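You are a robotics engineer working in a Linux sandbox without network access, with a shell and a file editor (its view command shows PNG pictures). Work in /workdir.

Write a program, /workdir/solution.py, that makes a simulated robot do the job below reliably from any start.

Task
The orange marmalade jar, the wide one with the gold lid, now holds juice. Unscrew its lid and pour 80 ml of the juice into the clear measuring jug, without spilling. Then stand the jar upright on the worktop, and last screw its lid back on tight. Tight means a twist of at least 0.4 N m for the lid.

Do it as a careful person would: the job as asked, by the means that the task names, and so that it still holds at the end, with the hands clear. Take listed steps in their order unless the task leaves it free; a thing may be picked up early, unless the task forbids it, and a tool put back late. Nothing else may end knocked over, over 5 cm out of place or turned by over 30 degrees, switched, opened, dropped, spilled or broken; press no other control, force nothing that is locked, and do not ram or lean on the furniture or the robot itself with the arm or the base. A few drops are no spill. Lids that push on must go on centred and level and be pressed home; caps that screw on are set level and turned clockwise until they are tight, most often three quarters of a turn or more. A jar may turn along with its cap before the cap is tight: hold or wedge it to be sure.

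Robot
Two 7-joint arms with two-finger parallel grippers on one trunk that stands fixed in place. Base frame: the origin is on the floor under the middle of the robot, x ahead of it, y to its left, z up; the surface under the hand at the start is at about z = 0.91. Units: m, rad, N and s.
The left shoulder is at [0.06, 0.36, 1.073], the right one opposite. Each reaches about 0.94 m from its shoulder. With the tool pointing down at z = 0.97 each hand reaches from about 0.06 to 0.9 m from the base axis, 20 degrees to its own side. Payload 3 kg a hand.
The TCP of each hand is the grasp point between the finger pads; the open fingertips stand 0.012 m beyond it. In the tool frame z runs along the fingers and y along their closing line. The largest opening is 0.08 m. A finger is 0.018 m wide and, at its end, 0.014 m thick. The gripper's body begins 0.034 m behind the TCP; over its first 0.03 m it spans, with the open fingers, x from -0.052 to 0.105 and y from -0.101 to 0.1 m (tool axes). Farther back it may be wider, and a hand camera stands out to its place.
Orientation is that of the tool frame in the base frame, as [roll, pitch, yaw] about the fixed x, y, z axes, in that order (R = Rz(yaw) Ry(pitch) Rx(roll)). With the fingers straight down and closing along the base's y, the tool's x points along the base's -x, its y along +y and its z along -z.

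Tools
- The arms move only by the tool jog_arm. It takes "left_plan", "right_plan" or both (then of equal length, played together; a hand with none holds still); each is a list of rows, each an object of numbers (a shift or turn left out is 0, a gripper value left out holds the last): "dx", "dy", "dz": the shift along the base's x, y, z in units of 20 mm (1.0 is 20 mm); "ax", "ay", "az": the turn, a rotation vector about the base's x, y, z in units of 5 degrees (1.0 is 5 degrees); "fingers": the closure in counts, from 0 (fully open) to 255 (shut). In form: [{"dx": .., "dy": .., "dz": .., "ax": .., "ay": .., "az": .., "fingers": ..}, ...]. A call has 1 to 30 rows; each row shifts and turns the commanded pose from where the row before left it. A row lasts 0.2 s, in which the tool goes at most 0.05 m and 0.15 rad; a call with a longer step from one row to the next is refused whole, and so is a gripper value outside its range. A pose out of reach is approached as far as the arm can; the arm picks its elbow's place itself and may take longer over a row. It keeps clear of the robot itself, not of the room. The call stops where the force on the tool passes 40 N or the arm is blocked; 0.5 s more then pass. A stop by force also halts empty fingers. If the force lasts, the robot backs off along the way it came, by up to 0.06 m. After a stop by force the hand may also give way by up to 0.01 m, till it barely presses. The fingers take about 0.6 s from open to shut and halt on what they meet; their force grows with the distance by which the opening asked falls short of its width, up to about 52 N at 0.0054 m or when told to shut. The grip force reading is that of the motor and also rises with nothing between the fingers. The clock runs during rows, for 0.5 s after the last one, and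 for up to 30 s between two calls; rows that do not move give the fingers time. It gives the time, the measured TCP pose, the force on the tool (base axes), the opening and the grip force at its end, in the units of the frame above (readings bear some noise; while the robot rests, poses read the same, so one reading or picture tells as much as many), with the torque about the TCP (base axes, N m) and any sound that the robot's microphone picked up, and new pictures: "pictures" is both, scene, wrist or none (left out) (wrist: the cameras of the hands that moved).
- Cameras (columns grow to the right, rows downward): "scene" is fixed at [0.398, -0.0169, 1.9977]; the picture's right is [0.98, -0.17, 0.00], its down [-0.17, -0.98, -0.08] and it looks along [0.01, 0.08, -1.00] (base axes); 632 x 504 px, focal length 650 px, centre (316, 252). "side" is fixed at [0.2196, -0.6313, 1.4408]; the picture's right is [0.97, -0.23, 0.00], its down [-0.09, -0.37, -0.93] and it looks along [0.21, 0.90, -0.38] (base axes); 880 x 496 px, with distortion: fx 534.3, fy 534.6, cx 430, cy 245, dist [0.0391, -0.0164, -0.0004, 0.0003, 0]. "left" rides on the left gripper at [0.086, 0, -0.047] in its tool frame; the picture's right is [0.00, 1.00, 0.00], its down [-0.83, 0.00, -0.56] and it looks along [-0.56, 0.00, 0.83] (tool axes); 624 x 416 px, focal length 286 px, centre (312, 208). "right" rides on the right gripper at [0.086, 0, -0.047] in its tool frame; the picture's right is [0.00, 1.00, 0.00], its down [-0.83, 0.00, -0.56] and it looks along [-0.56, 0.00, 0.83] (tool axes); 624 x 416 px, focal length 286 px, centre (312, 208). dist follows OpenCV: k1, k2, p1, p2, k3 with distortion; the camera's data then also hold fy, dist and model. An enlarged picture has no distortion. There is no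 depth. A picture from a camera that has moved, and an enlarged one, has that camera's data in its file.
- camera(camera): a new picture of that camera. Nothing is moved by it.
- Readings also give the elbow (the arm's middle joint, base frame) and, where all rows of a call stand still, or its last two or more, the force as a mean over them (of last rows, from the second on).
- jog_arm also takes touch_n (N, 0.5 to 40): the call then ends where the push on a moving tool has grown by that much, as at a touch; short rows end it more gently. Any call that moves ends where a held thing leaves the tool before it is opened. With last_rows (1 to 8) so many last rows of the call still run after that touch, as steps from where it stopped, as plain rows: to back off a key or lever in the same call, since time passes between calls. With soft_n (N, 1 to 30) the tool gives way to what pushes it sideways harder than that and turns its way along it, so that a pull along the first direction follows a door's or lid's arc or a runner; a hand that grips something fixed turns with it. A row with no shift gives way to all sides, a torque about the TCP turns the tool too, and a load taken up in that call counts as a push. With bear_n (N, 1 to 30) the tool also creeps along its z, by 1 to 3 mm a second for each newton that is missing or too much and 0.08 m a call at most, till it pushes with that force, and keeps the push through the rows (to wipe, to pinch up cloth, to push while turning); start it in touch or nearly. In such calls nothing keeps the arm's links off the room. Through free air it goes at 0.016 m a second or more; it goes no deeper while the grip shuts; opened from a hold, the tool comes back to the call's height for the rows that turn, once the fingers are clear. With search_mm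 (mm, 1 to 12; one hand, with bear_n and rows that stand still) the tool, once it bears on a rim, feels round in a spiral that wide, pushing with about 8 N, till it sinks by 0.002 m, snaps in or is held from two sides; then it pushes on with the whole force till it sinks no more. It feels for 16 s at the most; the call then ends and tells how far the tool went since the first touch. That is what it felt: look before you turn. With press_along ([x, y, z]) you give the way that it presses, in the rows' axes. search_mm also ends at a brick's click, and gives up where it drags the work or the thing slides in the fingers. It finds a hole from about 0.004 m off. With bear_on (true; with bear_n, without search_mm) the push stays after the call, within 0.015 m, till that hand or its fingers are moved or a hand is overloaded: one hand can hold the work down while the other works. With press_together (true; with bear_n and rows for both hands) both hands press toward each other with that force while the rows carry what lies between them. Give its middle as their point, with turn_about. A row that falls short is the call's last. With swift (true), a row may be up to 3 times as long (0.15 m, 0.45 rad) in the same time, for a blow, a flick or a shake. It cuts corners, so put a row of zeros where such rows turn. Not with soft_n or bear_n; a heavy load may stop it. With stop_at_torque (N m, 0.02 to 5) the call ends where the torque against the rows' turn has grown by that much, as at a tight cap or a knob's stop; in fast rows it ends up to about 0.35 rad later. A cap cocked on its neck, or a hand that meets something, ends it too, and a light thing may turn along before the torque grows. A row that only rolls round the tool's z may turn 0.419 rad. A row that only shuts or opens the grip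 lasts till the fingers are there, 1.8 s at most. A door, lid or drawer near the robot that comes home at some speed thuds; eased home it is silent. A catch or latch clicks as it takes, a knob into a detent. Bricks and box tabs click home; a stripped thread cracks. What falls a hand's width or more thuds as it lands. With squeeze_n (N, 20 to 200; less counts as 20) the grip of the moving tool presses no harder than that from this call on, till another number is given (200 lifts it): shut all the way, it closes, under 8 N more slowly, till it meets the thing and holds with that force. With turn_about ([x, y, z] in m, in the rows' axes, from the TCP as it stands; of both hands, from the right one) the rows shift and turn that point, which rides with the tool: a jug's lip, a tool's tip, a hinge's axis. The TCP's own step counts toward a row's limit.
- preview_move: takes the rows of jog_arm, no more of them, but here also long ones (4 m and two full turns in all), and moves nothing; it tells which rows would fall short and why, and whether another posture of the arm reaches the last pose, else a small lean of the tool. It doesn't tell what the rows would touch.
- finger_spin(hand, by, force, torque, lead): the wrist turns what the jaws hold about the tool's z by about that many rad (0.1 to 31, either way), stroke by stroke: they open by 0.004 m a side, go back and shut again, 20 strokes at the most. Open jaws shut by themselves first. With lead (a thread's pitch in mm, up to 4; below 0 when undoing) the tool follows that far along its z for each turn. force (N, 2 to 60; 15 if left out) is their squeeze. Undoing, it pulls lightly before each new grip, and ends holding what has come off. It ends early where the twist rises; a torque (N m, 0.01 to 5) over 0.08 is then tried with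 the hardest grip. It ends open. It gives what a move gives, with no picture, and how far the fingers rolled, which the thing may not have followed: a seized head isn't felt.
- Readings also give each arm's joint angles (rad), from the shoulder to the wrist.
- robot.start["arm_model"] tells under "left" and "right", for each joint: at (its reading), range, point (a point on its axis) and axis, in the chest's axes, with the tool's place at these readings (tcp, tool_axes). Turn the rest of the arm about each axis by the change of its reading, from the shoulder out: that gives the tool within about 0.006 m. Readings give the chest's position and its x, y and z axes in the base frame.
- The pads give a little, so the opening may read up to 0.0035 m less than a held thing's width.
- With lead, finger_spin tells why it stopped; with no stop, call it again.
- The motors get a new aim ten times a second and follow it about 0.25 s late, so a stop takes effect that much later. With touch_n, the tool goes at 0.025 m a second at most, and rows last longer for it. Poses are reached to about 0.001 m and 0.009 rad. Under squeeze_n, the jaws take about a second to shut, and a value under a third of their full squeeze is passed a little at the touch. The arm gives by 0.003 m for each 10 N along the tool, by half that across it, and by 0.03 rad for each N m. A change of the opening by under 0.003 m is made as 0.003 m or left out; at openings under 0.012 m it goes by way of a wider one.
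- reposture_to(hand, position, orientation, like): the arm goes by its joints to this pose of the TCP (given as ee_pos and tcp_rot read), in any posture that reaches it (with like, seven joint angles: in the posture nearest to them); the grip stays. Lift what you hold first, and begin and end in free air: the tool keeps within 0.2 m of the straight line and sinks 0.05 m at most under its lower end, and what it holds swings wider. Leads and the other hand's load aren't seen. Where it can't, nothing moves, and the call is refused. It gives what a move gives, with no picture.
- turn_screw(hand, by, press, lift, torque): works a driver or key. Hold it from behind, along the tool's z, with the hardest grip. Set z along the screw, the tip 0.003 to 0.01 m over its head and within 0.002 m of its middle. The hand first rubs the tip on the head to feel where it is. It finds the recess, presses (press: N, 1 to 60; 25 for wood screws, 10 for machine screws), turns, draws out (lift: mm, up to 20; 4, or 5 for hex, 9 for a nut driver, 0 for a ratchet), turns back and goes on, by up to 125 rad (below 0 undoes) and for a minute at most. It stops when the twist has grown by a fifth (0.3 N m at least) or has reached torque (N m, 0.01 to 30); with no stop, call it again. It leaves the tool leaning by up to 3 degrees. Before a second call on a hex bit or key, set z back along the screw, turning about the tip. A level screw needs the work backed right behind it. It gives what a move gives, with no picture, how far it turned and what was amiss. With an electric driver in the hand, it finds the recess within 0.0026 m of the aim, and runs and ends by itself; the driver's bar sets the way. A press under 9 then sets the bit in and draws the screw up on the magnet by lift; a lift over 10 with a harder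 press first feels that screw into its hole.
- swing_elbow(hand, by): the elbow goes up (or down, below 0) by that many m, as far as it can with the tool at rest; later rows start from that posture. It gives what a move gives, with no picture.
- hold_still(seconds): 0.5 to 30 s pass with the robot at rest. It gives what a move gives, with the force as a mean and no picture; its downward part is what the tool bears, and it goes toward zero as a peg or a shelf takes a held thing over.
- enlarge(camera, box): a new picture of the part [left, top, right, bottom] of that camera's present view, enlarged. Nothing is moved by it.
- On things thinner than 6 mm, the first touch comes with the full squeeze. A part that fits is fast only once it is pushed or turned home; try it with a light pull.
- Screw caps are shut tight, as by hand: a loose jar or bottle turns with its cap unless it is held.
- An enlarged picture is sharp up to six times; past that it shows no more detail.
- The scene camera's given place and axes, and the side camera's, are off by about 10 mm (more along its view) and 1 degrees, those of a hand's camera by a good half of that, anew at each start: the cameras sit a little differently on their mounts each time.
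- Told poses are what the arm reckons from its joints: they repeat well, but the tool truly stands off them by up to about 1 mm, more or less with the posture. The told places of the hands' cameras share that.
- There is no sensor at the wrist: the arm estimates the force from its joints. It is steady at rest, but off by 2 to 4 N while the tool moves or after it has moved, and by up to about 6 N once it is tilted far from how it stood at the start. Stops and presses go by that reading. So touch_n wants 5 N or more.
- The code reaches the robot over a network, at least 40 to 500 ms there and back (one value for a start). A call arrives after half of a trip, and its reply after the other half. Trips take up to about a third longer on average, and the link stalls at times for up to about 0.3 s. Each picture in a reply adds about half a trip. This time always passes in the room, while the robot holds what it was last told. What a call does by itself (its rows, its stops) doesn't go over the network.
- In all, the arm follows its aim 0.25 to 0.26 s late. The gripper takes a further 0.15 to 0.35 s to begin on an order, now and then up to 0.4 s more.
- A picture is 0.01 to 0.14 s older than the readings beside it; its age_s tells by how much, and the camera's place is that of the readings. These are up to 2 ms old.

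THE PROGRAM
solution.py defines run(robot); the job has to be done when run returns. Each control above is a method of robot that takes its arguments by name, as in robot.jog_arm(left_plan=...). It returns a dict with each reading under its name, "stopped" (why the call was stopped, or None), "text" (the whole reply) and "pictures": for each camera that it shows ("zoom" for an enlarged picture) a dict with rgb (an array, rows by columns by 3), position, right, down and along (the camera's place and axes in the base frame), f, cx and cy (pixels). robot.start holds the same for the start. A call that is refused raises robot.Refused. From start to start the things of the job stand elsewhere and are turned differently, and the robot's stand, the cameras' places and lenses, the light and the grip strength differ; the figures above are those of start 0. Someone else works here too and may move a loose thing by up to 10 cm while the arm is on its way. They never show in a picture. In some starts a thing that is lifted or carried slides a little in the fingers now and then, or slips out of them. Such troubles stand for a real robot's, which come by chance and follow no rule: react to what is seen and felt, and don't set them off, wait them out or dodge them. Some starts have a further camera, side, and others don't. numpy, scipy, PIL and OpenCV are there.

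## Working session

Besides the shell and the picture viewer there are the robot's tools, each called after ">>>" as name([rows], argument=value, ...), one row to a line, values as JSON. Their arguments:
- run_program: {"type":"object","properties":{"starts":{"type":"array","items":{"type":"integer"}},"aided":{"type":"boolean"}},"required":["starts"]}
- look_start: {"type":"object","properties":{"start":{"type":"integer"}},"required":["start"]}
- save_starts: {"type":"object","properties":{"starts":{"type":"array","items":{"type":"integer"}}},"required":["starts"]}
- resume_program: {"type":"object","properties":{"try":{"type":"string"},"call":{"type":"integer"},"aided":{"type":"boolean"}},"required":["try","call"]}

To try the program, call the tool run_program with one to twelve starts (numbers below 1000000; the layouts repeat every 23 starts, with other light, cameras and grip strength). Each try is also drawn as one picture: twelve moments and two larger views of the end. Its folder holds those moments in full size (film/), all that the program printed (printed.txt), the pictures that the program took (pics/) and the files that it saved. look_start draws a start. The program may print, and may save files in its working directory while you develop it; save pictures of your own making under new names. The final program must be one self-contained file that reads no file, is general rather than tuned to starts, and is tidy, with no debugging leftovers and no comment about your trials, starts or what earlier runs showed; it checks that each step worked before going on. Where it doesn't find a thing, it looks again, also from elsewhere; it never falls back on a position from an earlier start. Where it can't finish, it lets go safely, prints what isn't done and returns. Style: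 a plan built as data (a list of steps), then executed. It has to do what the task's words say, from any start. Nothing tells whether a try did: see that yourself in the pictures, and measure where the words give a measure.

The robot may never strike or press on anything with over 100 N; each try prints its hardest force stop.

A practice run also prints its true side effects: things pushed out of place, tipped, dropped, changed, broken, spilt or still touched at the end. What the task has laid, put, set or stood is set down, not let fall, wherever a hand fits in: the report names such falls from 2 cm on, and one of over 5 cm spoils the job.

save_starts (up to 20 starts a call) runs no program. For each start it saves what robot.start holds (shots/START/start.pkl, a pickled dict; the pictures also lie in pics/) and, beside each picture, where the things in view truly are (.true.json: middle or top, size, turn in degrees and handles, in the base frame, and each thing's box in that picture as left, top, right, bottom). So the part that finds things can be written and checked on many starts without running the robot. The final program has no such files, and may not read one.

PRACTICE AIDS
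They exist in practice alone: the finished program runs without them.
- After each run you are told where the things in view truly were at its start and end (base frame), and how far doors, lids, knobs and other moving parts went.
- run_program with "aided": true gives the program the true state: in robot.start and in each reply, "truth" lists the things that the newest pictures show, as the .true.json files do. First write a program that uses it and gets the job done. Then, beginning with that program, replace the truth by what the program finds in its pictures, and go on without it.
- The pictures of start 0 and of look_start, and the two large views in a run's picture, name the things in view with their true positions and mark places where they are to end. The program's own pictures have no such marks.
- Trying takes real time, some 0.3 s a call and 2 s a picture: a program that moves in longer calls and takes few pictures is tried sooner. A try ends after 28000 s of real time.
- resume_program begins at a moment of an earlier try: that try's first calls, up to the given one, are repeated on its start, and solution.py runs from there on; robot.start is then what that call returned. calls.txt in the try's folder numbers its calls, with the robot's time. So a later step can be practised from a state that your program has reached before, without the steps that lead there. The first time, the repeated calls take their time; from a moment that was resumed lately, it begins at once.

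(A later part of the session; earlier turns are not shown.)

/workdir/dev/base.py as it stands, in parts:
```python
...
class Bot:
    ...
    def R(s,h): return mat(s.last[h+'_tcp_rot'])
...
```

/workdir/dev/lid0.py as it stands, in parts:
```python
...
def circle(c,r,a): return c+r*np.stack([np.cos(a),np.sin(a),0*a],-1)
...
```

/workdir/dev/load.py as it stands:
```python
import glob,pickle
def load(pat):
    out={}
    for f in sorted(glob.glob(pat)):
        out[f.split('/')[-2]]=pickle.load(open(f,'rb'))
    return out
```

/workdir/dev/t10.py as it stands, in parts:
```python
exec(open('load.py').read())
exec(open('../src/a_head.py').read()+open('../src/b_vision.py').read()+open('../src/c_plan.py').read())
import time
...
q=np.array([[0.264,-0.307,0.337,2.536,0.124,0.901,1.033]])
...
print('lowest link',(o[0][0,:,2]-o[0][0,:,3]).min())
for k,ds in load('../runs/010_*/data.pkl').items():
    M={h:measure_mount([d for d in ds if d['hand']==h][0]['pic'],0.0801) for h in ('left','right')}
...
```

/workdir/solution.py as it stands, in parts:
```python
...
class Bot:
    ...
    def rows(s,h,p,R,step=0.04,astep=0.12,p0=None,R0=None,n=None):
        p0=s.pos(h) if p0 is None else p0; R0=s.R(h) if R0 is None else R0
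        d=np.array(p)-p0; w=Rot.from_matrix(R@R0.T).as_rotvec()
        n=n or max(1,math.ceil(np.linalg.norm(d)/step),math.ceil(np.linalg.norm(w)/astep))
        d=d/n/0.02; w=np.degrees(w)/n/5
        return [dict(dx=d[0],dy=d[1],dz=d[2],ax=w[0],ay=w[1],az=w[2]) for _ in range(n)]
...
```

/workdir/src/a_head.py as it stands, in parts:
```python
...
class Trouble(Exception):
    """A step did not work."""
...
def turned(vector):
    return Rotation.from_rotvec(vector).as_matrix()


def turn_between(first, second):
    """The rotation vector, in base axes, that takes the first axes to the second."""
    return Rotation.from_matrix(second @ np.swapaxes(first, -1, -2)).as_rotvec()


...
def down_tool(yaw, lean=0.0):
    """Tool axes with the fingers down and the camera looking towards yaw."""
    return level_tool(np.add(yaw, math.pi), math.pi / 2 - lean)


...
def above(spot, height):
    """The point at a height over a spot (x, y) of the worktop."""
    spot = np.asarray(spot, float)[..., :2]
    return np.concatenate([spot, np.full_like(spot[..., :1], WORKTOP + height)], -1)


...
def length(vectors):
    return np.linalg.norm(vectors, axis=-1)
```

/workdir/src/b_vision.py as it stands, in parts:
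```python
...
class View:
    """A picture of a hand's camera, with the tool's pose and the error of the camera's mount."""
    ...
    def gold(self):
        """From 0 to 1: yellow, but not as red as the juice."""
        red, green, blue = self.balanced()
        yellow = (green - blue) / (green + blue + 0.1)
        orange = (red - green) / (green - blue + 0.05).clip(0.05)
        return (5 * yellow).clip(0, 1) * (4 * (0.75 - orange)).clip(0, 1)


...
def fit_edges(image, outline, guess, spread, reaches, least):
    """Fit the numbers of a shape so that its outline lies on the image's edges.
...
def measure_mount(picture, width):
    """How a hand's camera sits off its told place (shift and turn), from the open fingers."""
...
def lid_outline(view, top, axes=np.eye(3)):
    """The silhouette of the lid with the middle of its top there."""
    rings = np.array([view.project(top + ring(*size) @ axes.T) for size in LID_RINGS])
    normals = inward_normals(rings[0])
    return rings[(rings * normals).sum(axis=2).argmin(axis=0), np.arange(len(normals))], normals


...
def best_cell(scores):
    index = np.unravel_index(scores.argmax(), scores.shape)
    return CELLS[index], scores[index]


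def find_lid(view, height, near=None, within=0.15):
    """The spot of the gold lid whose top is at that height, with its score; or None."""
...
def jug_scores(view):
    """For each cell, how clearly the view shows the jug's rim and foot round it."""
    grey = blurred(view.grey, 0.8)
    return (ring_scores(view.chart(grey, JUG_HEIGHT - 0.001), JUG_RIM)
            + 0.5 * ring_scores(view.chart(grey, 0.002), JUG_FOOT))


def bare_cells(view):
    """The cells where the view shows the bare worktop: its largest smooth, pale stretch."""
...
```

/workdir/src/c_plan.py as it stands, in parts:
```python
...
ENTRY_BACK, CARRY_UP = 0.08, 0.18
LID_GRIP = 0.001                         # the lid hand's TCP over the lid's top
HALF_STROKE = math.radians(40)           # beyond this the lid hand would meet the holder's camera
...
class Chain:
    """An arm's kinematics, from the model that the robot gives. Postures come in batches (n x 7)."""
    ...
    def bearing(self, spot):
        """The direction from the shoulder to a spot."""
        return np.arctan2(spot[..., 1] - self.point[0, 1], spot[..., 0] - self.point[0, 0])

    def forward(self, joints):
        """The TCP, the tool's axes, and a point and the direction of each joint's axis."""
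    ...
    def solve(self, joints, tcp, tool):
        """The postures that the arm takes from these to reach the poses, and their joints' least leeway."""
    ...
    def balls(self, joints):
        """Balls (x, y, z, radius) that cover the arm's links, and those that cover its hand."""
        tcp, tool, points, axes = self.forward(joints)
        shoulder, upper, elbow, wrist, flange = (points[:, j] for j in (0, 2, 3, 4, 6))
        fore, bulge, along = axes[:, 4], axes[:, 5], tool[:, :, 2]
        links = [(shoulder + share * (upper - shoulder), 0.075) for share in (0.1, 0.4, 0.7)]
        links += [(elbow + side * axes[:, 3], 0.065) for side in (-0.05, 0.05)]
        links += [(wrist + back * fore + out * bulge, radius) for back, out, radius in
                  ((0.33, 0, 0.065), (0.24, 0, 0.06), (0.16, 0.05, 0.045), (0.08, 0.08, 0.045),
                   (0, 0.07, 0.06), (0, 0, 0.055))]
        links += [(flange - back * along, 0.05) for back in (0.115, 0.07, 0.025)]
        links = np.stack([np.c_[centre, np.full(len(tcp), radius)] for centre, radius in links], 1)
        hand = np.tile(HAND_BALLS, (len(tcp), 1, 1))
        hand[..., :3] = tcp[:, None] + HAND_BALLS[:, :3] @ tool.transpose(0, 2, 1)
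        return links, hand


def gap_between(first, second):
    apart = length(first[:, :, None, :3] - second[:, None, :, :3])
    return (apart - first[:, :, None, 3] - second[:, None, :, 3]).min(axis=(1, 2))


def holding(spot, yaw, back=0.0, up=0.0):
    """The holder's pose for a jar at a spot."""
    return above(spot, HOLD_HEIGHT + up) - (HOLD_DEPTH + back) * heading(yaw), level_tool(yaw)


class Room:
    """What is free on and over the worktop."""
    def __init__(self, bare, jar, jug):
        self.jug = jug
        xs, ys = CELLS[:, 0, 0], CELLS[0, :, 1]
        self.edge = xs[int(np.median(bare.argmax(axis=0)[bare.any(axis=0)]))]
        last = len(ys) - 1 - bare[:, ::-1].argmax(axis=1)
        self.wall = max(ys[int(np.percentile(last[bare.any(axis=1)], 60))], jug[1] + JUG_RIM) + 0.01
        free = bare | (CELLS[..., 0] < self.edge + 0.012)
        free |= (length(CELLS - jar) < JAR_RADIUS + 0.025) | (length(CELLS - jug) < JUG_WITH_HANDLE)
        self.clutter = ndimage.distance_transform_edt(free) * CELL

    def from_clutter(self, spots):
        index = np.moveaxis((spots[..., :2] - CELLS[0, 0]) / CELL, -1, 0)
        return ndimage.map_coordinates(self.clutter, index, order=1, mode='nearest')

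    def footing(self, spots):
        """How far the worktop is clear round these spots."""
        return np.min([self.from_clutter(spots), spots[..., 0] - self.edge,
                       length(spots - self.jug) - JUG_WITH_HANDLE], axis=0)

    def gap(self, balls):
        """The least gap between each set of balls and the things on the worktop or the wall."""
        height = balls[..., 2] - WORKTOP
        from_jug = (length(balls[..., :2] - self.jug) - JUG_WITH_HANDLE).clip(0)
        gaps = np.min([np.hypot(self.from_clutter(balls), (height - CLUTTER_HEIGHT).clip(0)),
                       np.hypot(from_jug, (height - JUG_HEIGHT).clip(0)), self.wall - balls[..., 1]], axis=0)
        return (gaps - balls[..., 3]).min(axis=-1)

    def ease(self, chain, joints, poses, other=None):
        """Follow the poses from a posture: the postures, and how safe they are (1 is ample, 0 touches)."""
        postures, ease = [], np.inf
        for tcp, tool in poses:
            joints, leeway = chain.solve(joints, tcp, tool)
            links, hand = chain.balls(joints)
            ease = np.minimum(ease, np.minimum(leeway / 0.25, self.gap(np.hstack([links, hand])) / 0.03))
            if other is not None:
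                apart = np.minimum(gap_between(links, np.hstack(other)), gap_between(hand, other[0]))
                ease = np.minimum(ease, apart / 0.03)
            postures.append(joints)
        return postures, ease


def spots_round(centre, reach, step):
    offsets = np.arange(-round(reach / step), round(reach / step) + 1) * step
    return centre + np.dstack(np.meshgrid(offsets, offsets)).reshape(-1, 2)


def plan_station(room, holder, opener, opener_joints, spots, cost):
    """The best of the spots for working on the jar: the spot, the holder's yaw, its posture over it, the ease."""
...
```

View /tmp/m.png

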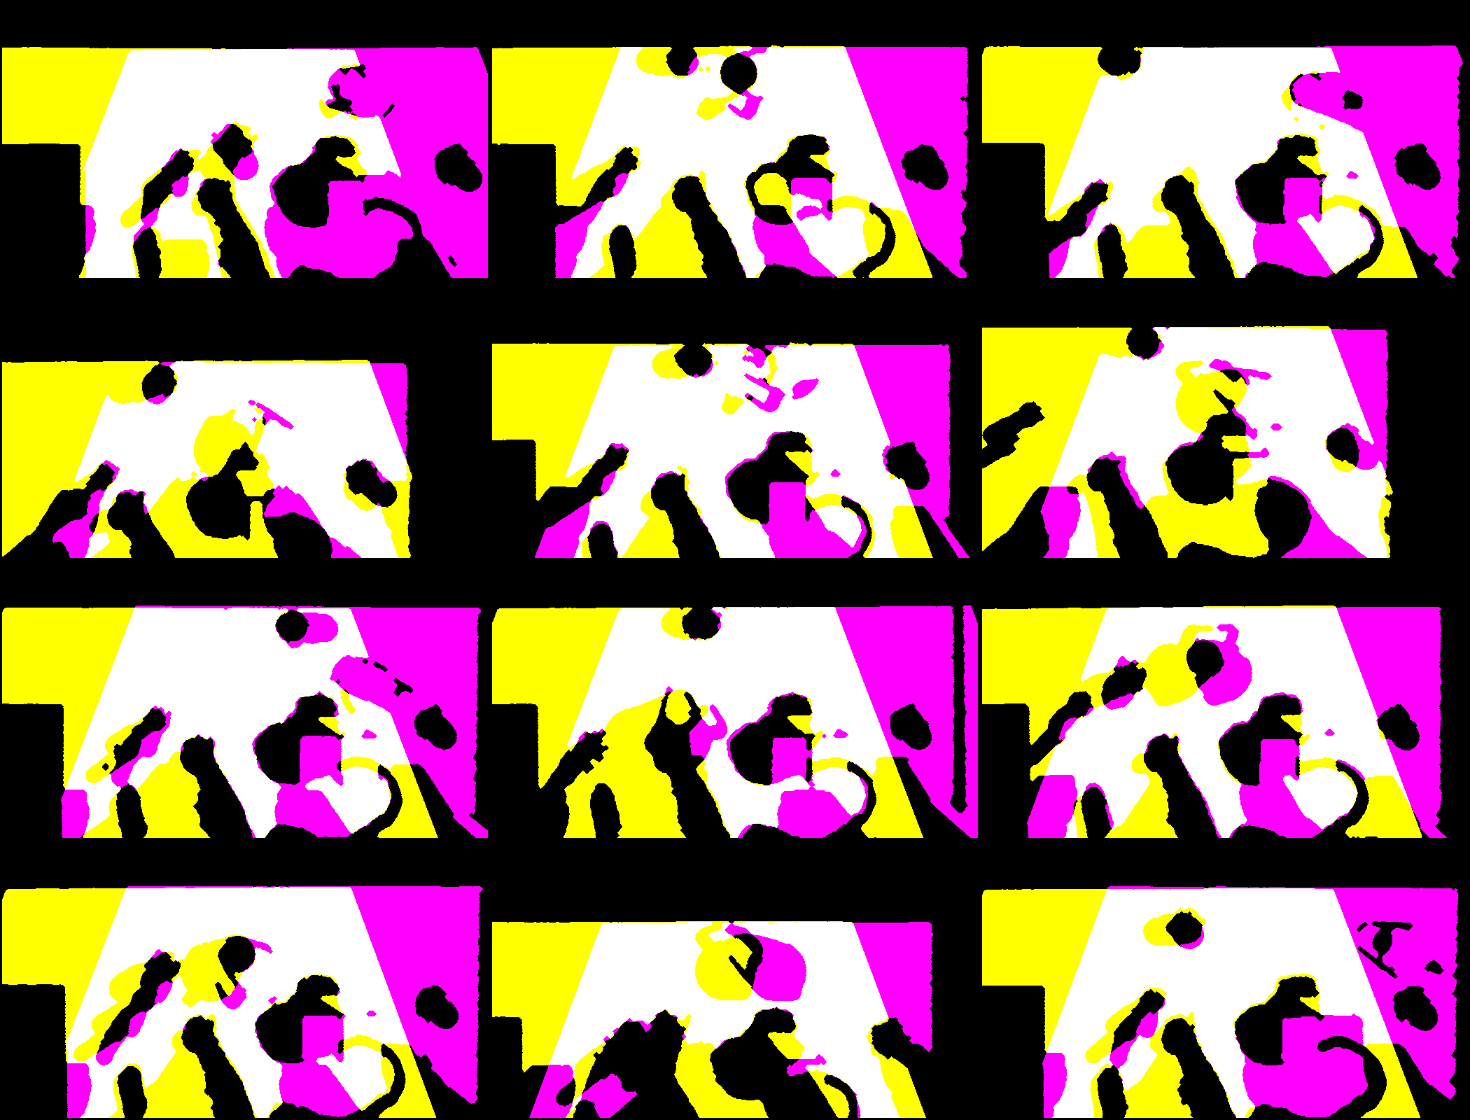

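```bash
cd /workdir/dev; cat > draw.py <<'E'
def px(p): return int((p[1]+0.55)*450),int((p[0]+0.1)*450)
def drawplan(room,J,sets,title):
    im=np.full((400,520,3),255,np.uint8)
    u,v=np.meshgrid(np.arange(520)/450-0.55,np.arange(400)/450-0.1)
    im[room.from_clutter(np.dstack([v,u]))<=0]=160
    cv2.line(im,px((room.edge,-1)),px((room.edge,1)),(0,0,0)); cv2.circle(im,px(room.jug),int(450*0.103),(0,160,0),2); cv2.circle(im,px(J),16,(0,128,255),-1)
    for B,c in sets:
        for b in B:
            g=room.gap(b[None]); cv2.circle(im,px(b),int(450*b[3]),(0,0,255) if g<0.02 else c,2 if b[2]-b[3]<1.06 else 1)
    cv2.putText(im,title,(5,15),0,0.5,(0,0,0)); return im
E
cat > t11.py <<'E'
exec(open('t10.py').read().split("for k,ds in load")[0].replace('print(','(lambda *a:0)(')); exec(open('draw.py').read())
ims=[]
for k,ds in load('../runs/010_*/data.pkl').items():
    if k[9:] not in ('1','14','21','22','5','7'): continue
    M={h:measure_mount([d for d in ds if d['hand']==h][0]['pic'],0.0801) for h in ('left','right')}
    tr=[t for d in ds for t in d['truth']]; J=np.array([t for t in tr if 'marm' in t['name']][0]['centre'][:2])
    V=[View(d['pic'],d['pos'],d['R'],M[d['hand']][0]) for d in ds[2:4]]
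    U=best_cell(sum(jug_scores(v) for v in V))[0]
    room=Room(bare_cells(V[0])|bare_cells(V[1]),J,U)
    a=plan_station(room,L,R,q[0],J[None],[0])
    ql,_=L.solve(a[2][None],*holding(J[None],np.array([a[1]])))
    qr,_=R.solve(q,above(J[None],0.107),down_tool(np.array([a[1]])))
    print(k,ql,qr)
    ims.append(drawplan(room,J,((np.hstack(L.balls(ql))[0],(255,0,0)),(np.hstack(R.balls(qr))[0],(255,0,255))),k))
cv2.imwrite('/tmp/m.png',np.vstack([np.hstack(ims[:3]),np.hstack(ims[3:])]))
E
python3 t11.py
```

```text
010_start1 [[ 0.95  0.36  0.04  2.28 -1.63  1.55 -0.5 ]] [[ 0.49  0.26  0.28  1.88 -0.08  1.01  0.28]]
010_start14 [[ 1.3   0.38 -0.01  2.24 -1.92  1.37 -0.49]] [[ 0.31 -0.41  0.27  2.63  0.13  0.91  0.59]]
010_start21 [[ 1.44  0.15  0.11  2.6  -1.52  1.61 -0.39]] [[ 0.51 -0.36  0.5   2.56  0.21  0.92  0.75]]
010_start22 [[ 1.27  0.62 -0.    1.84 -1.69  1.47 -0.67]] [[ 0.28 -0.32  0.13  2.56  0.05  0.9   0.21]]
010_start5 [[ 1.2   0.58 -0.    1.9  -1.68  1.48 -0.65]] [[ 0.31 -0.17  0.16  2.41  0.03  0.9   0.21]]
010_start7 [[ 0.94  0.84 -0.02  1.46 -1.69  1.42 -0.83]] [[ 0.33  0.35  0.07  1.74 -0.03  1.05 -0.04]]
```

View /tmp/m.png

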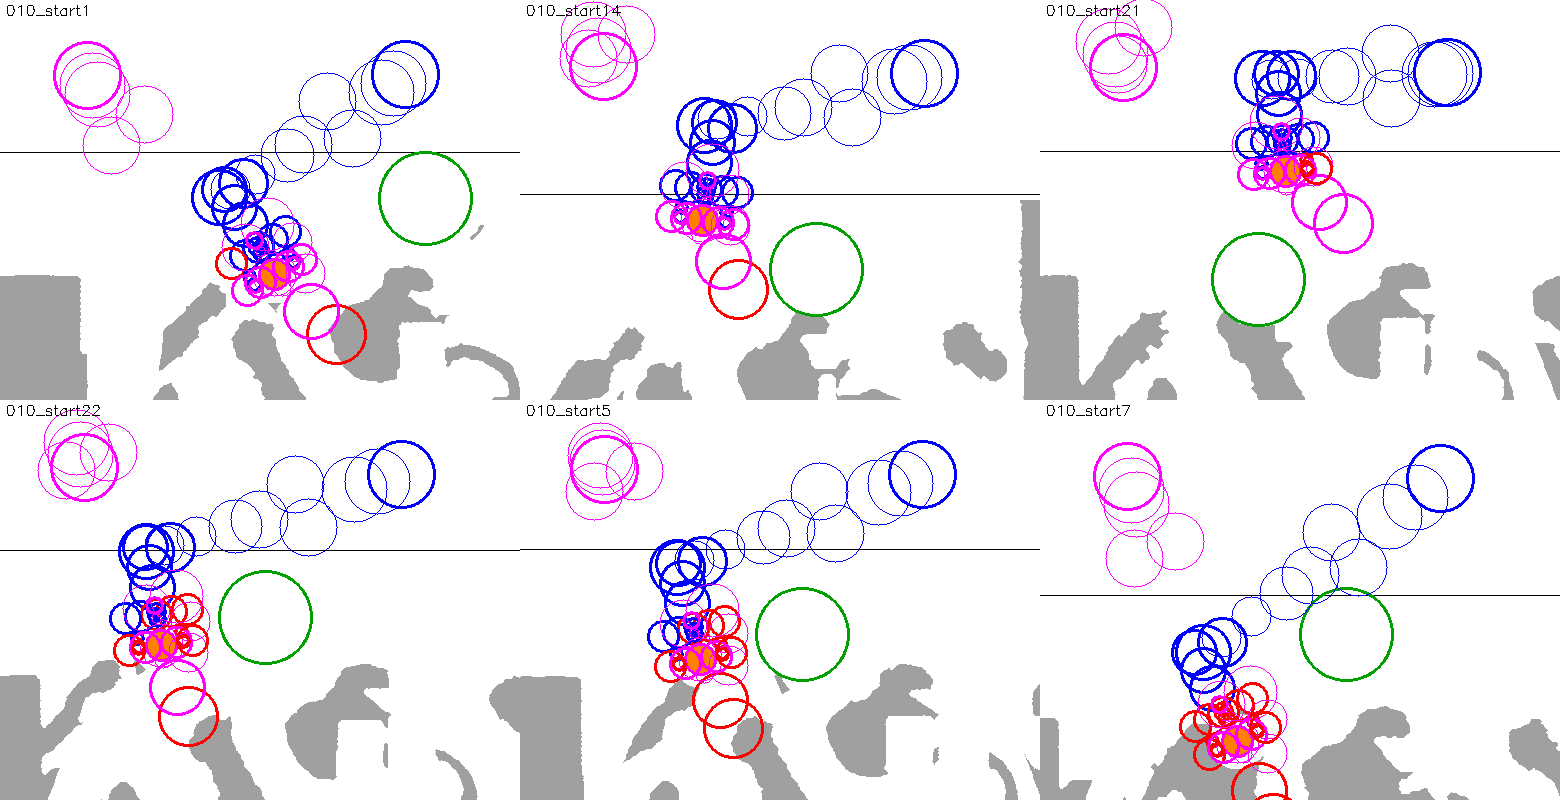

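```bash
cd /workdir/dev; python3 - <<'E'
import pickle,numpy as np
st=pickle.load(open('../shots/0/start.pkl','rb'))
for k,v in st['arm_model']['right'].items(): print(k,np.array(v).tolist())
print(list(st.keys()))
E
```

```text
at [0.36041, -0.16703, 0.11467, 1.43763, 0.02182, 1.87012, 0.48084]
range [[-2.86234, 2.86234], [-1.72788, 1.72788], [-2.86234, 2.86234], [0.10472, 3.03687], [-2.86234, 2.86234], [-0.57596, 3.12414], [-3.64774, 2.07694]]
point [[0.06, -0.36, 0.0], [0.06, -0.36, 0.0], [0.0108, -0.3785, 0.3116], [0.0831, -0.3412, 0.3252], [0.3864, -0.1817, 0.5172], [0.3864, -0.1817, 0.5172], [0.4643, -0.1409, 0.4102]]
axis [[0.0, 0.0, 1.0], [-0.3527, 0.9357, 0.0], [-0.1556, -0.0587, 0.9861], [-0.456, 0.8898, -0.019], [0.8479, 0.4408, 0.2947], [-0.4618, 0.887, 0.0018], [-0.0011, 0.0015, -1.0]]
slides [False, False, False, False, False, False, False]
tcp [0.4642, -0.1407, 0.3102]
tool_axes [[-1.0, 0.0008, 0.0011], [0.0008, 1.0, 0.0015], [-0.0011, 0.0015, -1.0]]
['stopped', 'text', 't', 'left_ee_pos', 'left_tcp_rot', 'left_ft_force', 'left_ft_torque', 'left_grip_width', 'left_grasp_force', 'left_joint angles', 'left_elbow', 'right_ee_pos', 'right_tcp_rot', 'right_ft_force', 'right_ft_torque', 'right_grip_width', 'right_grasp_force', 'right_joint angles', 'right_elbow', 'chest position', 'chest axes', 'pictures', 'arm_model']
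```

```bash
cd /workdir/src; python3 - <<'E'
s=open('c_plan.py').read()
s=s.replace('''        fore, bulge, along = axes[:, 4], axes[:, 5], tool[:, :, 2]
''','''        fore = axes[:, 4] * np.sign(axes[0, 4] @ (elbow[0] - wrist[0]))
        bulge, along = axes[:, 5], tool[:, :, 2]
''')
open('c_plan.py','w').write(s)
E
cd ../dev; python3 t10.py; python3 t11.py >/dev/null
```

```text
[[ 0.26 -0.31  0.34  2.54  0.12  0.9   1.03]] [0.5] [0.02] [0.03] [0.05] [-0.]
[[ 0.36 -0.3   0.24  2.54  0.09  0.9   0.36]] [0.5] [0.02] [0.03] [0.04] [-0.]
[[ 0.45 -0.29  0.15  2.54  0.06  0.89 -0.31]] [0.5] [0.02] [0.03] [0.05] [0.]
lowest link 0.9177933250996424
1  edge 0.24 wall 0.80 [0.51 0.06] [0.34 0.4 ] here 16 -0.07 | moved [ 0.45 -0.09] 1 1.01 [ 1.25 -0.08  0.08  2.36 -1.72  1.39 -0.84] 138 0.4s
11 edge 0.23 wall 0.77 [ 0.28 -0.06] [0.31 0.11] here 1 -0.20 | moved [ 0.39 -0.15] -7 1.02 [ 1.38 -0.05  0.07  2.33 -1.73  1.38 -0.85] 94 0.3s
13 edge 0.23 wall 0.78 [ 0.27 -0.2 ] [0.36 0.33] here -12 -0.14 | moved [ 0.3  -0.03] -8 0.81 [ 1.52 -0.45  0.17  2.72 -1.55  1.49 -0.86] 136 0.4s
14 edge 0.33 wall 0.57 [ 0.39 -0.14] [0.5  0.11] here -7 0.15 | moved [ 0.42 -0.3 ] 3 1.13 [ 1.43  0.51  0.04  1.58 -1.62  1.53 -1.05] 34 0.1s
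18 edge 0.28 wall 0.72 [ 0.33 -0.02] [0.34 0.16] here 9 -0.12 | moved [ 0.42 -0.12] -3 1.01 [ 1.31 -0.07  0.07  2.35 -1.72  1.39 -0.84] 84 0.3s
19 edge 0.24 wall 0.57 [ 0.28 -0.13] [0.4  0.11] here -2 0.24 | moved [ 0.36 -0.18] -11 1.04 [ 1.44 -0.02  0.07  2.3  -1.74  1.38 -0.85] 85 0.3s
2  edge 0.24 wall 0.77 [0.29 0.24] [0.42 0.4 ] here 36 -0.48 | moved [ 0.45 -0.06] 3 0.96 [ 1.23 -0.14  0.09  2.43 -1.7   1.41 -0.84] 146 0.4s
21 edge 0.24 wall 0.80 [ 0.28 -0.01] [ 0.52 -0.06] here 5 -0.09 | moved [ 0.3  -0.12] -13 0.87 [ 1.54 -0.23  0.11  2.53 -1.66  1.43 -0.84] 89 0.3s
22 edge 0.23 wall 0.72 [ 0.45 -0.19] [0.38 0.04] here 17 -0.17 | moved [ 0.39 -0.27] 2 0.94 [ 1.46  0.4   0.05  1.75 -1.61  1.55 -1.  ] 39 0.1s
5  edge 0.23 wall 0.77 [ 0.48 -0.15] [0.42 0.08] here 31 -0.09 | moved [ 0.42 -0.24] 5 1.05 [ 1.41  0.37  0.06  1.79 -1.6   1.56 -0.99] 51 0.2s
7  edge 0.33 wall 0.67 [ 0.66 -0.11] [0.42 0.13] here 12 -0.88 | moved [ 0.51 -0.15] 15 1.08 [ 1.23  0.32  0.06  1.86 -1.59  1.57 -0.97] 46 0.2s
9  edge 0.24 wall 0.77 [ 0.35 -0.02] [0.38 0.52] here -3 0.76 | moved [ 0.42 -0.12] -3 1.01 [ 1.31 -0.07  0.07  2.35 -1.72  1.39 -0.84] 148 0.4s
```

View /tmp/m.png

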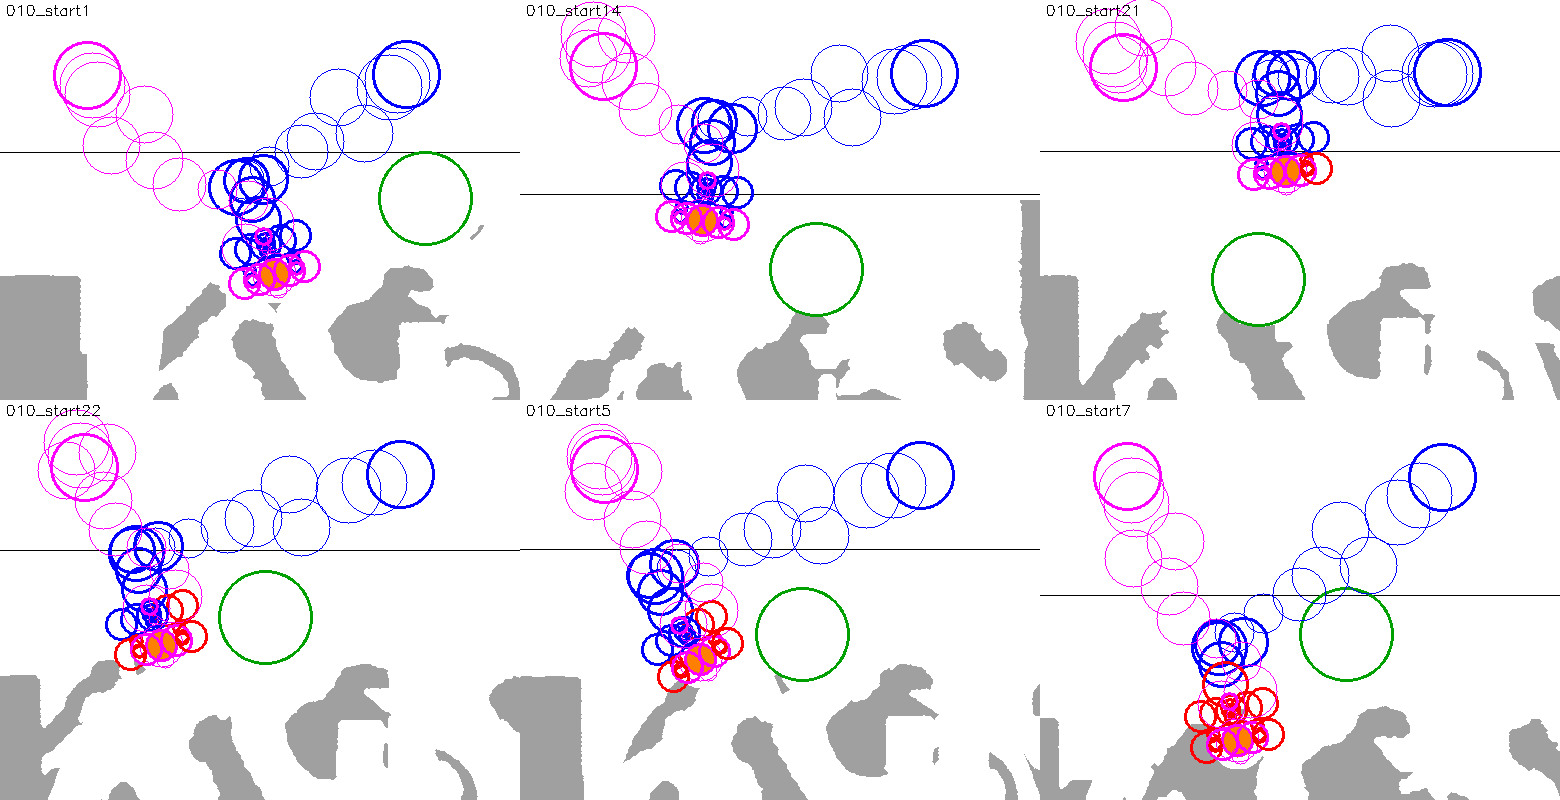

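```bash
cd /workdir/src; python3 - <<'E'
s=open('c_plan.py').read()
s=s.replace("ease = np.minimum(ease, apart / 0.03)","ease = np.minimum(ease, apart / 0.02)")
s=s.replace('''        self.clutter = ndimage.distance_transform_edt(free) * CELL''','''        self.clutter = ndimage.distance_transform_edt(~ndimage.binary_opening(~free, iterations=2)) * CELL''')
open('c_plan.py','w').write(s)
E
cat > d_arm.py <<'E'

# ---------------------------------------------------------------- driving an arm

def eased(count):
    """Shares of a way, starting and ending softly."""
    return (1 - np.cos(np.arange(1, count + 1) * math.pi / count)) / 2


class Arm:
    """One arm with its gripper and camera. Both arms share the newest readings."""

    def __init__(self, robot, readings, hand):
        self.robot, self.readings, self.hand = robot, readings, hand
        self.chain = Chain(robot.start, hand)
        self.home = self.joints
        self.mount = np.zeros(6)

    tcp = property(lambda self: self.read('ee_pos'))
    tool = property(lambda self: Rotation.from_euler('xyz', self.read('tcp_rot')).as_matrix())
    joints = property(lambda self: self.read('joint angles'))
    width = property(lambda self: float(self.read('grip_width')))
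    force = property(lambda self: self.read('ft_force'))
    twist = property(lambda self: self.read('ft_torque')[2])

    def read(self, name):
        return np.array(self.readings[f'{self.hand}_{name}'], float)

    def call(self, name, **arguments):
        reply = getattr(self.robot, name)(**arguments)
        self.readings.update(reply)
        return reply

    def jog(self, rows, **options):
        """Play rows; returns why they were stopped, or None."""
        for first in range(0, len(rows), 30):
            stopped = self.call('jog_arm', **{f'{self.hand}_plan': rows[first:first + 30]}, **options)['stopped']
            if stopped:
                return stopped
        return None

    def follow(self, poses, **options):
        """Pass through poses, one for each row; returns why it was stopped, or None."""
        rows, (tcp, tool) = [], (self.tcp, self.tool)
        for next_tcp, next_tool in poses:
            steps = np.r_[(next_tcp - tcp) / 0.02, np.degrees(turn_between(tool, next_tool)) / 5]
            rows.append(dict(zip(('dx', 'dy', 'dz', 'ax', 'ay', 'az'), steps.tolist())))
            tcp, tool = next_tcp, next_tool
        return self.jog(rows, **options)

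    def glide(self, tcp, tool=None, pace=1.0, **options):
        """Go straight to a pose; returns why it was stopped, or None."""
        shift = tcp - self.tcp
        turn = np.zeros(3) if tool is None else turn_between(self.tool, tool)
        count = math.ceil(max(length(shift) / 0.027, length(turn) / 0.085, 1e-6) / pace) + 1
        return self.follow([(self.tcp + share * shift, turned(share * turn) @ self.tool)
                            for share in eased(count)], **options)

    def go(self, tcp, tool=None, pace=1.0, **options):
        """Go straight to a pose, and make sure of being there."""
        tool = self.tool if tool is None else tool
        self.confirm(self.glide(tcp, tool, pace, **options), tcp, tool)

    def confirm(self, stopped, tcp, tool):
        if stopped or length(self.tcp - tcp) > 0.005 or length(turn_between(self.tool, tool)) > 0.04:
            raise Trouble(f'the {self.hand} hand did not get to {np.round(tcp, 3)} ({stopped or "out of reach"})')

    def reposture(self, tcp, tool, like):
        reply = self.call('reposture_to', hand=self.hand, position=tcp.tolist(), like=like.tolist(),
                          orientation=Rotation.from_matrix(tool).as_euler('xyz').tolist())
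        self.confirm(reply['stopped'], tcp, tool)

    def grip(self, counts):
        self.jog([{'fingers': counts}])
        return self.width

    def look(self, box=None):
        if box is None:
            picture = self.call('camera', camera=self.hand)['pictures'][self.hand]
        else:
            picture = self.call('enlarge', camera=self.hand, box=box)['pictures']['zoom']
        return View(picture, self.tcp, self.tool, self.mount)

    def calibrate(self):
        """Measure the camera's mount from the open fingers."""
        picture = self.robot.start['pictures'].get(self.hand)
        for _ in range(3):
            picture = picture or self.call('camera', camera=self.hand)['pictures'][self.hand]
            self.mount, share = measure_mount(picture, self.width)
            if share > 0.55:
                return
            picture = None
            self.go(self.tcp - [0.0, 0.0, 0.02], turned(0.3 * UP) @ self.tool)
        raise Trouble(f'the {self.hand} camera does not show its fingers')

E
cat > e_job.py <<'E'

# ---------------------------------------------------------------- the job

OPEN, AJAR, SHUT = 0, 20, 255
SURVEYS = [(('left', 0.29, 0.27), ('right', 0.29, -0.09), ('left', 0.37, 0.37), ('right', 0.37, 0.0)),
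           (('right', 0.40, -0.26), ('left', 0.42, 0.14)),
           (('left', 0.30, 0.33), ('right', 0.46, -0.06))]
SURVEY_HEIGHT, SURVEY_LEAN = 0.51, math.radians(14)
REST = above([0.38, -0.48], 0.39), down_tool(-0.3)
RISE_PER_STROKE = 0.001


class Job:
    def __init__(self, robot):
        readings = dict(robot.start)
        self.holder, self.opener = Arm(robot, readings, 'left'), Arm(robot, readings, 'right')

    def calibrate(self):
        self.holder.calibrate()
        self.opener.calibrate()

    def survey(self):
        """Find the jar, the jug and the free worktop, looking from more places till they are clear."""
        arms, tool = {'left': self.holder, 'right': self.opener}, down_tool(0.0, SURVEY_LEAN)
        bare, lids, rings = False, [], []
        for places in SURVEYS:
            for hand, *spot in places:
                arms[hand].go(above(spot, SURVEY_HEIGHT) - tool @ CAMERA_AT, tool)
                view = arms[hand].look()
                bare |= bare_cells(view)
                lids.append(find_lid(view, SHUT_HEIGHT))
                rings.append(jug_scores(view))
            if not any(lids):
                continue
            self.jar = max(filter(None, lids), key=lambda lid: lid[1])[0]
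            scores = np.sort(rings, axis=0)[-2:].mean(axis=0) * (length(CELLS - self.jar) > JAR_RADIUS + JUG_FOOT)
            jug, score = best_cell(scores)
            rival = scores[length(CELLS - jug) > 0.04].max()
            print('survey', self.jar, jug, score, rival)
            if score > 1.35 * rival:
                self.room = Room(bare, self.jar, jug)
                return
        raise Trouble('the jug was not found' if any(lids) else 'the jar was not found')

    def choose_station(self):
        spots = spots_round(np.array([0.42, -0.06]), 0.3, 0.03)
        spots = np.vstack([self.jar, spots[(self.room.footing(spots) > JAR_RADIUS + 0.02) & (spots[:, 0] < 0.56)]])
        way = length(spots - self.jar)
        cost = way + 0.2 * (way > 0) + 0.3 * ~self.room.clear_way(self.jar, spots, JAR_RADIUS)
        self.station, self.yaw, self.posture, ease = plan_station(
            self.room, self.holder.chain, self.opener.chain, self.opener.home, spots, cost)
        print('station', self.station, np.degrees(self.yaw), ease)
        if ease < 0.2:
            raise Trouble('there is no room to work on the jar')

    def top_yaw(self, stops):
        """The lid hand's best yaw for working from above at these points."""
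        yaws = self.opener.chain.bearing(stops[0]) + np.radians(np.arange(-80, 81, 10))
        poses = [(np.tile(stop, (len(yaws), 1)), down_tool(yaws)) for stop in stops]
        ease = self.room.ease(self.opener.chain, np.tile(self.opener.joints, (len(yaws), 1)), poses)[1]
        return yaws[(ease.clip(None, 1.5) - 0.1 * abs(yaws - yaws.mean() + 0.4)).argmax()]

    def take_lid(self, spot, height, yaw):
        """Home in on the lid from above and grip it. Returns its spot."""
        for lift in (0.14, 0.04):
            self.opener.go(above(spot, height + lift), down_tool(yaw))
            found = find_lid(self.opener.look(), height, spot)
            if found is None:
                raise Trouble('the lid is not there')
            spot = found[0]
        self.opener.go(above(spot, height + 0.025), down_tool(yaw))
        self.opener.go(above(spot, height + LID_GRIP), down_tool(yaw), touch_n=10)
        if not 0.056 < self.opener.grip(SHUT) < 0.063:
            raise Trouble('the lid is not in the fingers')
        return spot

    def set_down(self, arm, tcp):
        """Lower what the arm holds till it stands, expecting that with the TCP there."""
        arm.go(tcp + 0.012 * UP, pace=0.5)
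        stopped = arm.glide(tcp - 0.006 * UP, pace=0.1, touch_n=6)
        print('set down', stopped, arm.tcp - tcp, arm.force)

    def make_room(self):
        """Carry the shut jar by its lid to the station, if it does not stand there."""
        self.choose_station()
        if length(self.station - self.jar) < 1e-6:
            return
        lift = 0.02 if self.room.clear_way(self.jar, self.station[None], JAR_RADIUS)[0] else JUG_HEIGHT + 0.02
        stops = above(np.linspace(self.jar, self.station, 5), SHUT_HEIGHT + LID_GRIP)
        self.holder.go(*[part[0] for part in self.holder.chain.forward(self.holder.home[None])[:2]])
        self.take_lid(self.jar, SHUT_HEIGHT, self.top_yaw(stops))
        self.opener.go(self.opener.tcp + lift * UP, pace=0.5)
        self.opener.go(stops[-1] + lift * UP, pace=0.6)
        self.set_down(self.opener, stops[-1])
        self.opener.grip(OPEN)
        self.opener.go(stops[-1] + 0.05 * UP)
        self.jar = find_lid(self.opener.look(), SHUT_HEIGHT, self.station)[0]
        self.opener.go(stops[-1] + 0.2 * UP)

    def hold_jar(self):
        self.opener.go(*REST)
        self.holder.reposture(*holding(self.jar, self.yaw, ENTRY_BACK, CARRY_UP), self.posture)
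        for up in (0.06, 0.0):
            found = find_lid(self.holder.look(), SHUT_HEIGHT, self.jar)
            print('seen', found)
            self.jar = found[0]
            self.holder.go(*holding(self.jar, self.yaw, ENTRY_BACK, up))
        view = self.holder.look()
        top, share = fit_edges(view.gold(), lambda top: lid_outline(view, top), above(self.jar, SHUT_HEIGHT),
                               np.array([0.01, 0.01, 0.002]), (10, 5, 3), 0.06)
        print('close', top, share)
        self.jar = top[:2]
        self.holder.go(*holding(self.jar, self.yaw, 0.045))
        self.holder.go(*holding(self.jar, self.yaw), pace=0.4)
        if not 0.067 < self.holder.grip(SHUT) < 0.074:
            raise Trouble('the jar is not in the fingers')
        self.holder.look()

    def unscrew(self):
        arm = self.opener
        first = self.yaw - HALF_STROKE
        arm.go(above(self.jar, 0.33), down_tool(first))
        self.axis = self.take_lid(self.jar, SHUT_HEIGHT, first)
        arm.look()
        for stroke in range(10):
            tcp = arm.tcp
            stopped = arm.follow([(tcp + share * RISE_PER_STROKE * UP, down_tool(first + share * 2 * HALF_STROKE))
                                  for share in eased(14)])
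            print('stroke', stopped, arm.tcp, arm.force, self.holder.twist)
            tcp = arm.tcp
            if stroke >= 2:
                arm.glide(tcp + 0.003 * UP, pace=0.05)
                print('pull', arm.tcp - tcp, arm.force)
                if arm.tcp[2] - tcp[2] > 0.0019:
                    arm.look()
                    arm.go(tcp + 0.025 * UP, touch_n=8)
                    return
                arm.glide(tcp)
            arm.grip(AJAR)
            arm.go(above(self.axis, tcp[2] - WORKTOP), down_tool(first))
            arm.grip(SHUT)
        raise Trouble('the lid does not come off')

    def lay_lid_down(self):
        arm = self.opener
        self.holder.look()
        spots = spots_round(self.jar - [0, 0.2], 0.21, 0.03)
        spots = spots[(self.room.footing(spots) > 0.05) & (length(spots - self.jar) > 0.12)]
        yaws = np.radians([-90, -60, -30, 0, 30, 60])
        spots, yaws = np.repeat(spots, len(yaws), 0), np.tile(yaws, len(spots))
        links, hand = self.holder.chain.balls(self.holder.joints[None])
        held = np.hstack([links, hand, [[[*above(self.jar, 0.06), 0.06]]]])
        poses = [(above(spots, LID_HEIGHT + lift), down_tool(yaws)) for lift in (0.14, 0.0)]
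        ease = self.room.ease(arm.chain, np.tile(arm.joints, (len(yaws), 1)), poses, (held, held))[1]
        best = (ease.clip(None, 1.2) - length(spots - self.jar) - 0.05 * abs(yaws)).argmax()
        self.lid, self.lid_yaw = spots[best], yaws[best]
        print('park', self.lid, self.lid_yaw, ease[best])
        arm.go(above(self.axis, 0.19))
        arm.go(above(self.lid, 0.19), down_tool(self.lid_yaw))
        self.set_down(arm, above(self.lid, LID_HEIGHT + LID_GRIP))
        arm.grip(OPEN)
        arm.go(above(self.lid, 0.25))
        arm.go(*REST)

E
cat > f_run.py <<'E'

def run(robot):
    job = Job(robot)
    for step in STEPS:
        print('==', step, job.holder.readings['t'])
        getattr(job, step)()
E
cat > ../dev/trace.py <<'E'

import pickle as _pk, traceback as _tb
np.set_printoptions(precision=4, suppress=True, linewidth=170)
class _Traced:
    def __init__(s, r): s._r=r; s.start=r.start; s.Refused=r.Refused; s.log=[('start',{},r.start)]; s.seen={}
    def __getattr__(s, n):
        def f(**k):
            o=getattr(s._r,n)(**k); s.log.append((n,k,o))
            return o
        return f
_run=run
def run(robot):
    global print
    import builtins
    t=_Traced(robot); lines=[]
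    def print(*a):
        lines.append('[%d] '%(len(t.log)-1)+' '.join(('%.4g'%x if isinstance(x,(float,np.floating)) else str(x)) for x in a))
        if _LOUD: builtins.print(lines[-1])
    try: _run(t)
    except Exception: lines.append(_tb.format_exc()); builtins.print(lines[-1][-400:])
    open('log.txt','w').write('\n'.join(lines)+'\n')
    _pk.dump(t.log,open('trace.pkl','wb'))
E
cat > ../dev/build.sh <<'E'
#!/bin/bash
# usage: build.sh LOUD extra.py...
cd /workdir; L=$1; shift
cat src/[a-e]_*.py "$@" src/f_run.py dev/trace.py > solution.py; echo "_LOUD=$L" >> solution.py; python3 -m py_compile solution.py
E
chmod +x ../dev/build.sh
python3 - <<'E'
s=open('c_plan.py').read()
s=s.replace('''    def gap(self, balls):''','''    def clear_way(self, start, ends, radius):
        """Whether a thing can go low over the worktop, straight from a spot to each of the ends."""
        way = start + np.linspace(0, 1, 25)[:, None, None] * (ends - start)
        gaps = np.minimum(self.from_clutter(way), length(way - self.jug) - JUG_WITH_HANDLE) - radius
        return (gaps > np.minimum(gaps[0] - 0.002, 0.02)).all(axis=0)

    def gap(self, balls):''')
open('c_plan.py','w').write(s)
E
cat > ../dev/x1.py <<'E'
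STEPS=['calibrate','survey','make_room','hold_jar','unscrew','lay_lid_down','screw_test']
def screw_test(self):
    arm=self.opener; H=self.holder
    H.look()
    arm.go(above(self.lid,0.25),down_tool(self.lid_yaw))
    self.take_lid(self.lid,LID_HEIGHT,self.lid_yaw)
    arm.go(above(self.lid,0.19)); arm.look()
    first=self.yaw+HALF_STROKE
    arm.go(above(self.axis,0.19),down_tool(first))
    arm.go(above(self.axis,SHUT_HEIGHT+0.025),down_tool(first)); arm.look(); H.look()
    st=arm.glide(above(self.axis,SHUT_HEIGHT),down_tool(first),pace=0.1,touch_n=6); print('touch',st,arm.tcp,arm.force); H.look()
    t0=H.twist
    for k in range(7):
        for j in range(4):
            st=arm.jog([dict(az=-1)]*4,bear_n=5,stop_at_torque=0.5)
            print(k,j,st,arm.tcp,arm.force,arm.twist,H.twist-t0,np.degrees(turn_between(down_tool(self.yaw),arm.tool)))
            if st or abs(H.twist-t0)>0.5: break
        else:
            z=arm.tcp[2]; arm.grip(AJAR); H.look(); print('open',arm.tcp,H.twist-t0); arm.go(above(self.axis,z-WORKTOP),down_tool(first)); arm.grip(SHUT); continue
        break
    for j in range(5):
        if abs(H.twist-t0)>0.85: break
        st=arm.jog([dict(az=-0.3)]*2); print('more',st,arm.tcp,arm.force,arm.twist,H.twist-t0,np.degrees(turn_between(down_tool(self.yaw),arm.tool)))
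    arm.grip(OPEN); arm.go(arm.tcp+0.15*UP); H.look(); H.grip(OPEN); H.go(*holding(self.jar,self.yaw,ENTRY_BACK)); H.look()
Job.screw_test=screw_test
E
../dev/build.sh True dev/x1.py
```

```text
(no output)
```

>>> run_program(starts=[5], aided=true)

```text
start 5: the program ran to its end; ended at 13 s after 9 calls; force stops 1, the hardest at 47 N; side effects: none; picture: runs/011_start5/film.png
truly, at the start (base frame, m): orange marmalade jar middle [0.477, -0.148, 0.961], turned -93.0 degrees; measuring jug middle [0.437, 0.065, 0.982], turned -39.0 degrees; main worktop top [0.69, 0.186, 0.91], turned 90.0 degrees; lid middle [0.565, -0.203, 1.004], turned 110.0 degrees; lid middle [0.477, -0.148, 1.009], turned -93.0 degrees; spice jar middle [0.565, -0.203, 0.96], turned 110.0 degrees; salt shaker middle [0.65, -0.273, 0.954], turned 90.0 degrees; blender plug middle [0.58, 0.247, 0.978], turned 0.0 degrees; blender rotor middle [0.643, -0.046, 0.942], turned to 0.0 degrees (shut 0.0, open 360.0); potato masher middle [0.888, -0.216, 0.939], turned 102.0 degrees
truly, at the end (base frame, m): orange marmalade jar middle [0.477, -0.148, 0.961], turned -93.0 degrees; measuring jug middle [0.437, 0.065, 0.982], turned -39.0 degrees; main worktop top [0.69, 0.186, 0.91], turned 90.0 degrees; lid middle [0.477, -0.148, 1.009], turned -93.0 degrees; blender plug middle [0.58, 0.247, 0.978], turned 0.0 degrees; lid middle [0.565, -0.203, 1.004], turned 110.0 degrees
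truly, parts that move: blender rotor turns from 0 (shut) to 360 (open) degrees: 0 at the start, 0 to 0 on the way, 0 at the end
[0] == calibrate 0
[0] == survey 0
[8] survey [ 0.4792 -0.1465] [0.428 0.076] 0.7329 0.3307
[8] == make_room 10.1
[8] station [ 0.42 -0.18] 7.685 1.319
e "solution.py", line 489, in confirm
    raise Trouble(f'the {self.hand} hand did not get to {np.round(tcp, 3)} ({stopped or "out of reach"})')
<run_path>.Trouble: the left hand did not get to [0.456 0.163 1.335] (stopped in row 9 (left hand): the force on the tool passed its limit at 47 N (the readings are from after the stop) (hand on the other arm); the commanded pose is now the measured one)
```

```bash
cd /workdir/src; python3 - <<'E'
s=open('d_arm.py').read()
s=s.replace('''        tool = self.tool if tool is None else tool
        self.confirm(self.glide(tcp, tool, pace, **options), tcp, tool)
''','''        tool = self.tool if tool is None else tool
        shares = eased(8)[:, None]
        way = self.tcp + shares * (tcp - self.tcp), turned(shares * turn_between(self.tool, tool)) @ self.tool
        self.keep_apart(self.chain.solve(np.tile(self.joints, (8, 1)), *way)[0])
        self.confirm(self.glide(tcp, tool, pace, **options), tcp, tool)

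    def balls(self):
        return self.chain.balls(self.joints[None])

    def keep_apart(self, postures):
        if gap_between(np.hstack(self.chain.balls(postures)), np.hstack(self.other.balls())).min() < -0.008:
            raise Trouble(f'the {self.hand} arm would meet the other one')
''')
s=s.replace('''    def reposture(self, tcp, tool, like):
''','''    def reposture(self, tcp, tool, like):
        self.keep_apart(np.linspace(self.joints, like, 12))
''')
s=s.replace('''        self.mount = np.zeros(6)
''','''        self.mount = np.zeros(6)
        self.other = None
''')
open('d_arm.py','w').write(s)
s=open('e_job.py').read()
s=s.replace('''Arm(robot, readings, 'right')
''','''Arm(robot, readings, 'right')
        self.holder.other, self.opener.other = self.opener, self.holder
''')
s=s.replace("self.holder.go(*[part[0] for part in self.holder.chain.forward(self.holder.home[None])[:2]])","self.holder.go(*HOLDER_REST)")
s=s.replace("REST = above([0.38, -0.48], 0.39), down_tool(-0.3)","HOLDER_REST = above([0.30, 0.36], 0.59), down_tool(0.0)\nOPENER_REST = above([0.38, -0.48], 0.39), down_tool(-0.3)")
s=s.replace("(*REST)","(*OPENER_REST)")
s=s.replace('''                arm.glide(tcp)
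''','''                arm.jog([{'dz': 0}] * 2); print('still', arm.tcp - tcp, arm.force)
                arm.jog([{'dz': -0.15}]); print('back', arm.tcp - tcp, arm.force)
''')
open('e_job.py','w').write(s)
E
python3 - <<'E'
import pickle,numpy as np
A=np.array([np.r_[(s:=pickle.load(open(f'/workdir/shots/{i}/start.pkl','rb')))['left_ee_pos'],s['right_ee_pos'],s['left_tcp_rot'][2],s['right_tcp_rot'][2]] for i in range(40)])
print(A.min(0),A.max(0),np.sort(A[:,1]-A[:,4])[:5],sep='\n')
E
../dev/build.sh True dev/x1.py
```

```text
[ 0.3401  0.0808  1.2888  0.3325 -0.3468  1.2877 -3.142  -3.142 ]
[0.5818 0.5297 1.3948 0.5925 0.0469 1.3952 3.142  3.142 ]
[0.3094 0.3242 0.3539 0.3572 0.3612]
```

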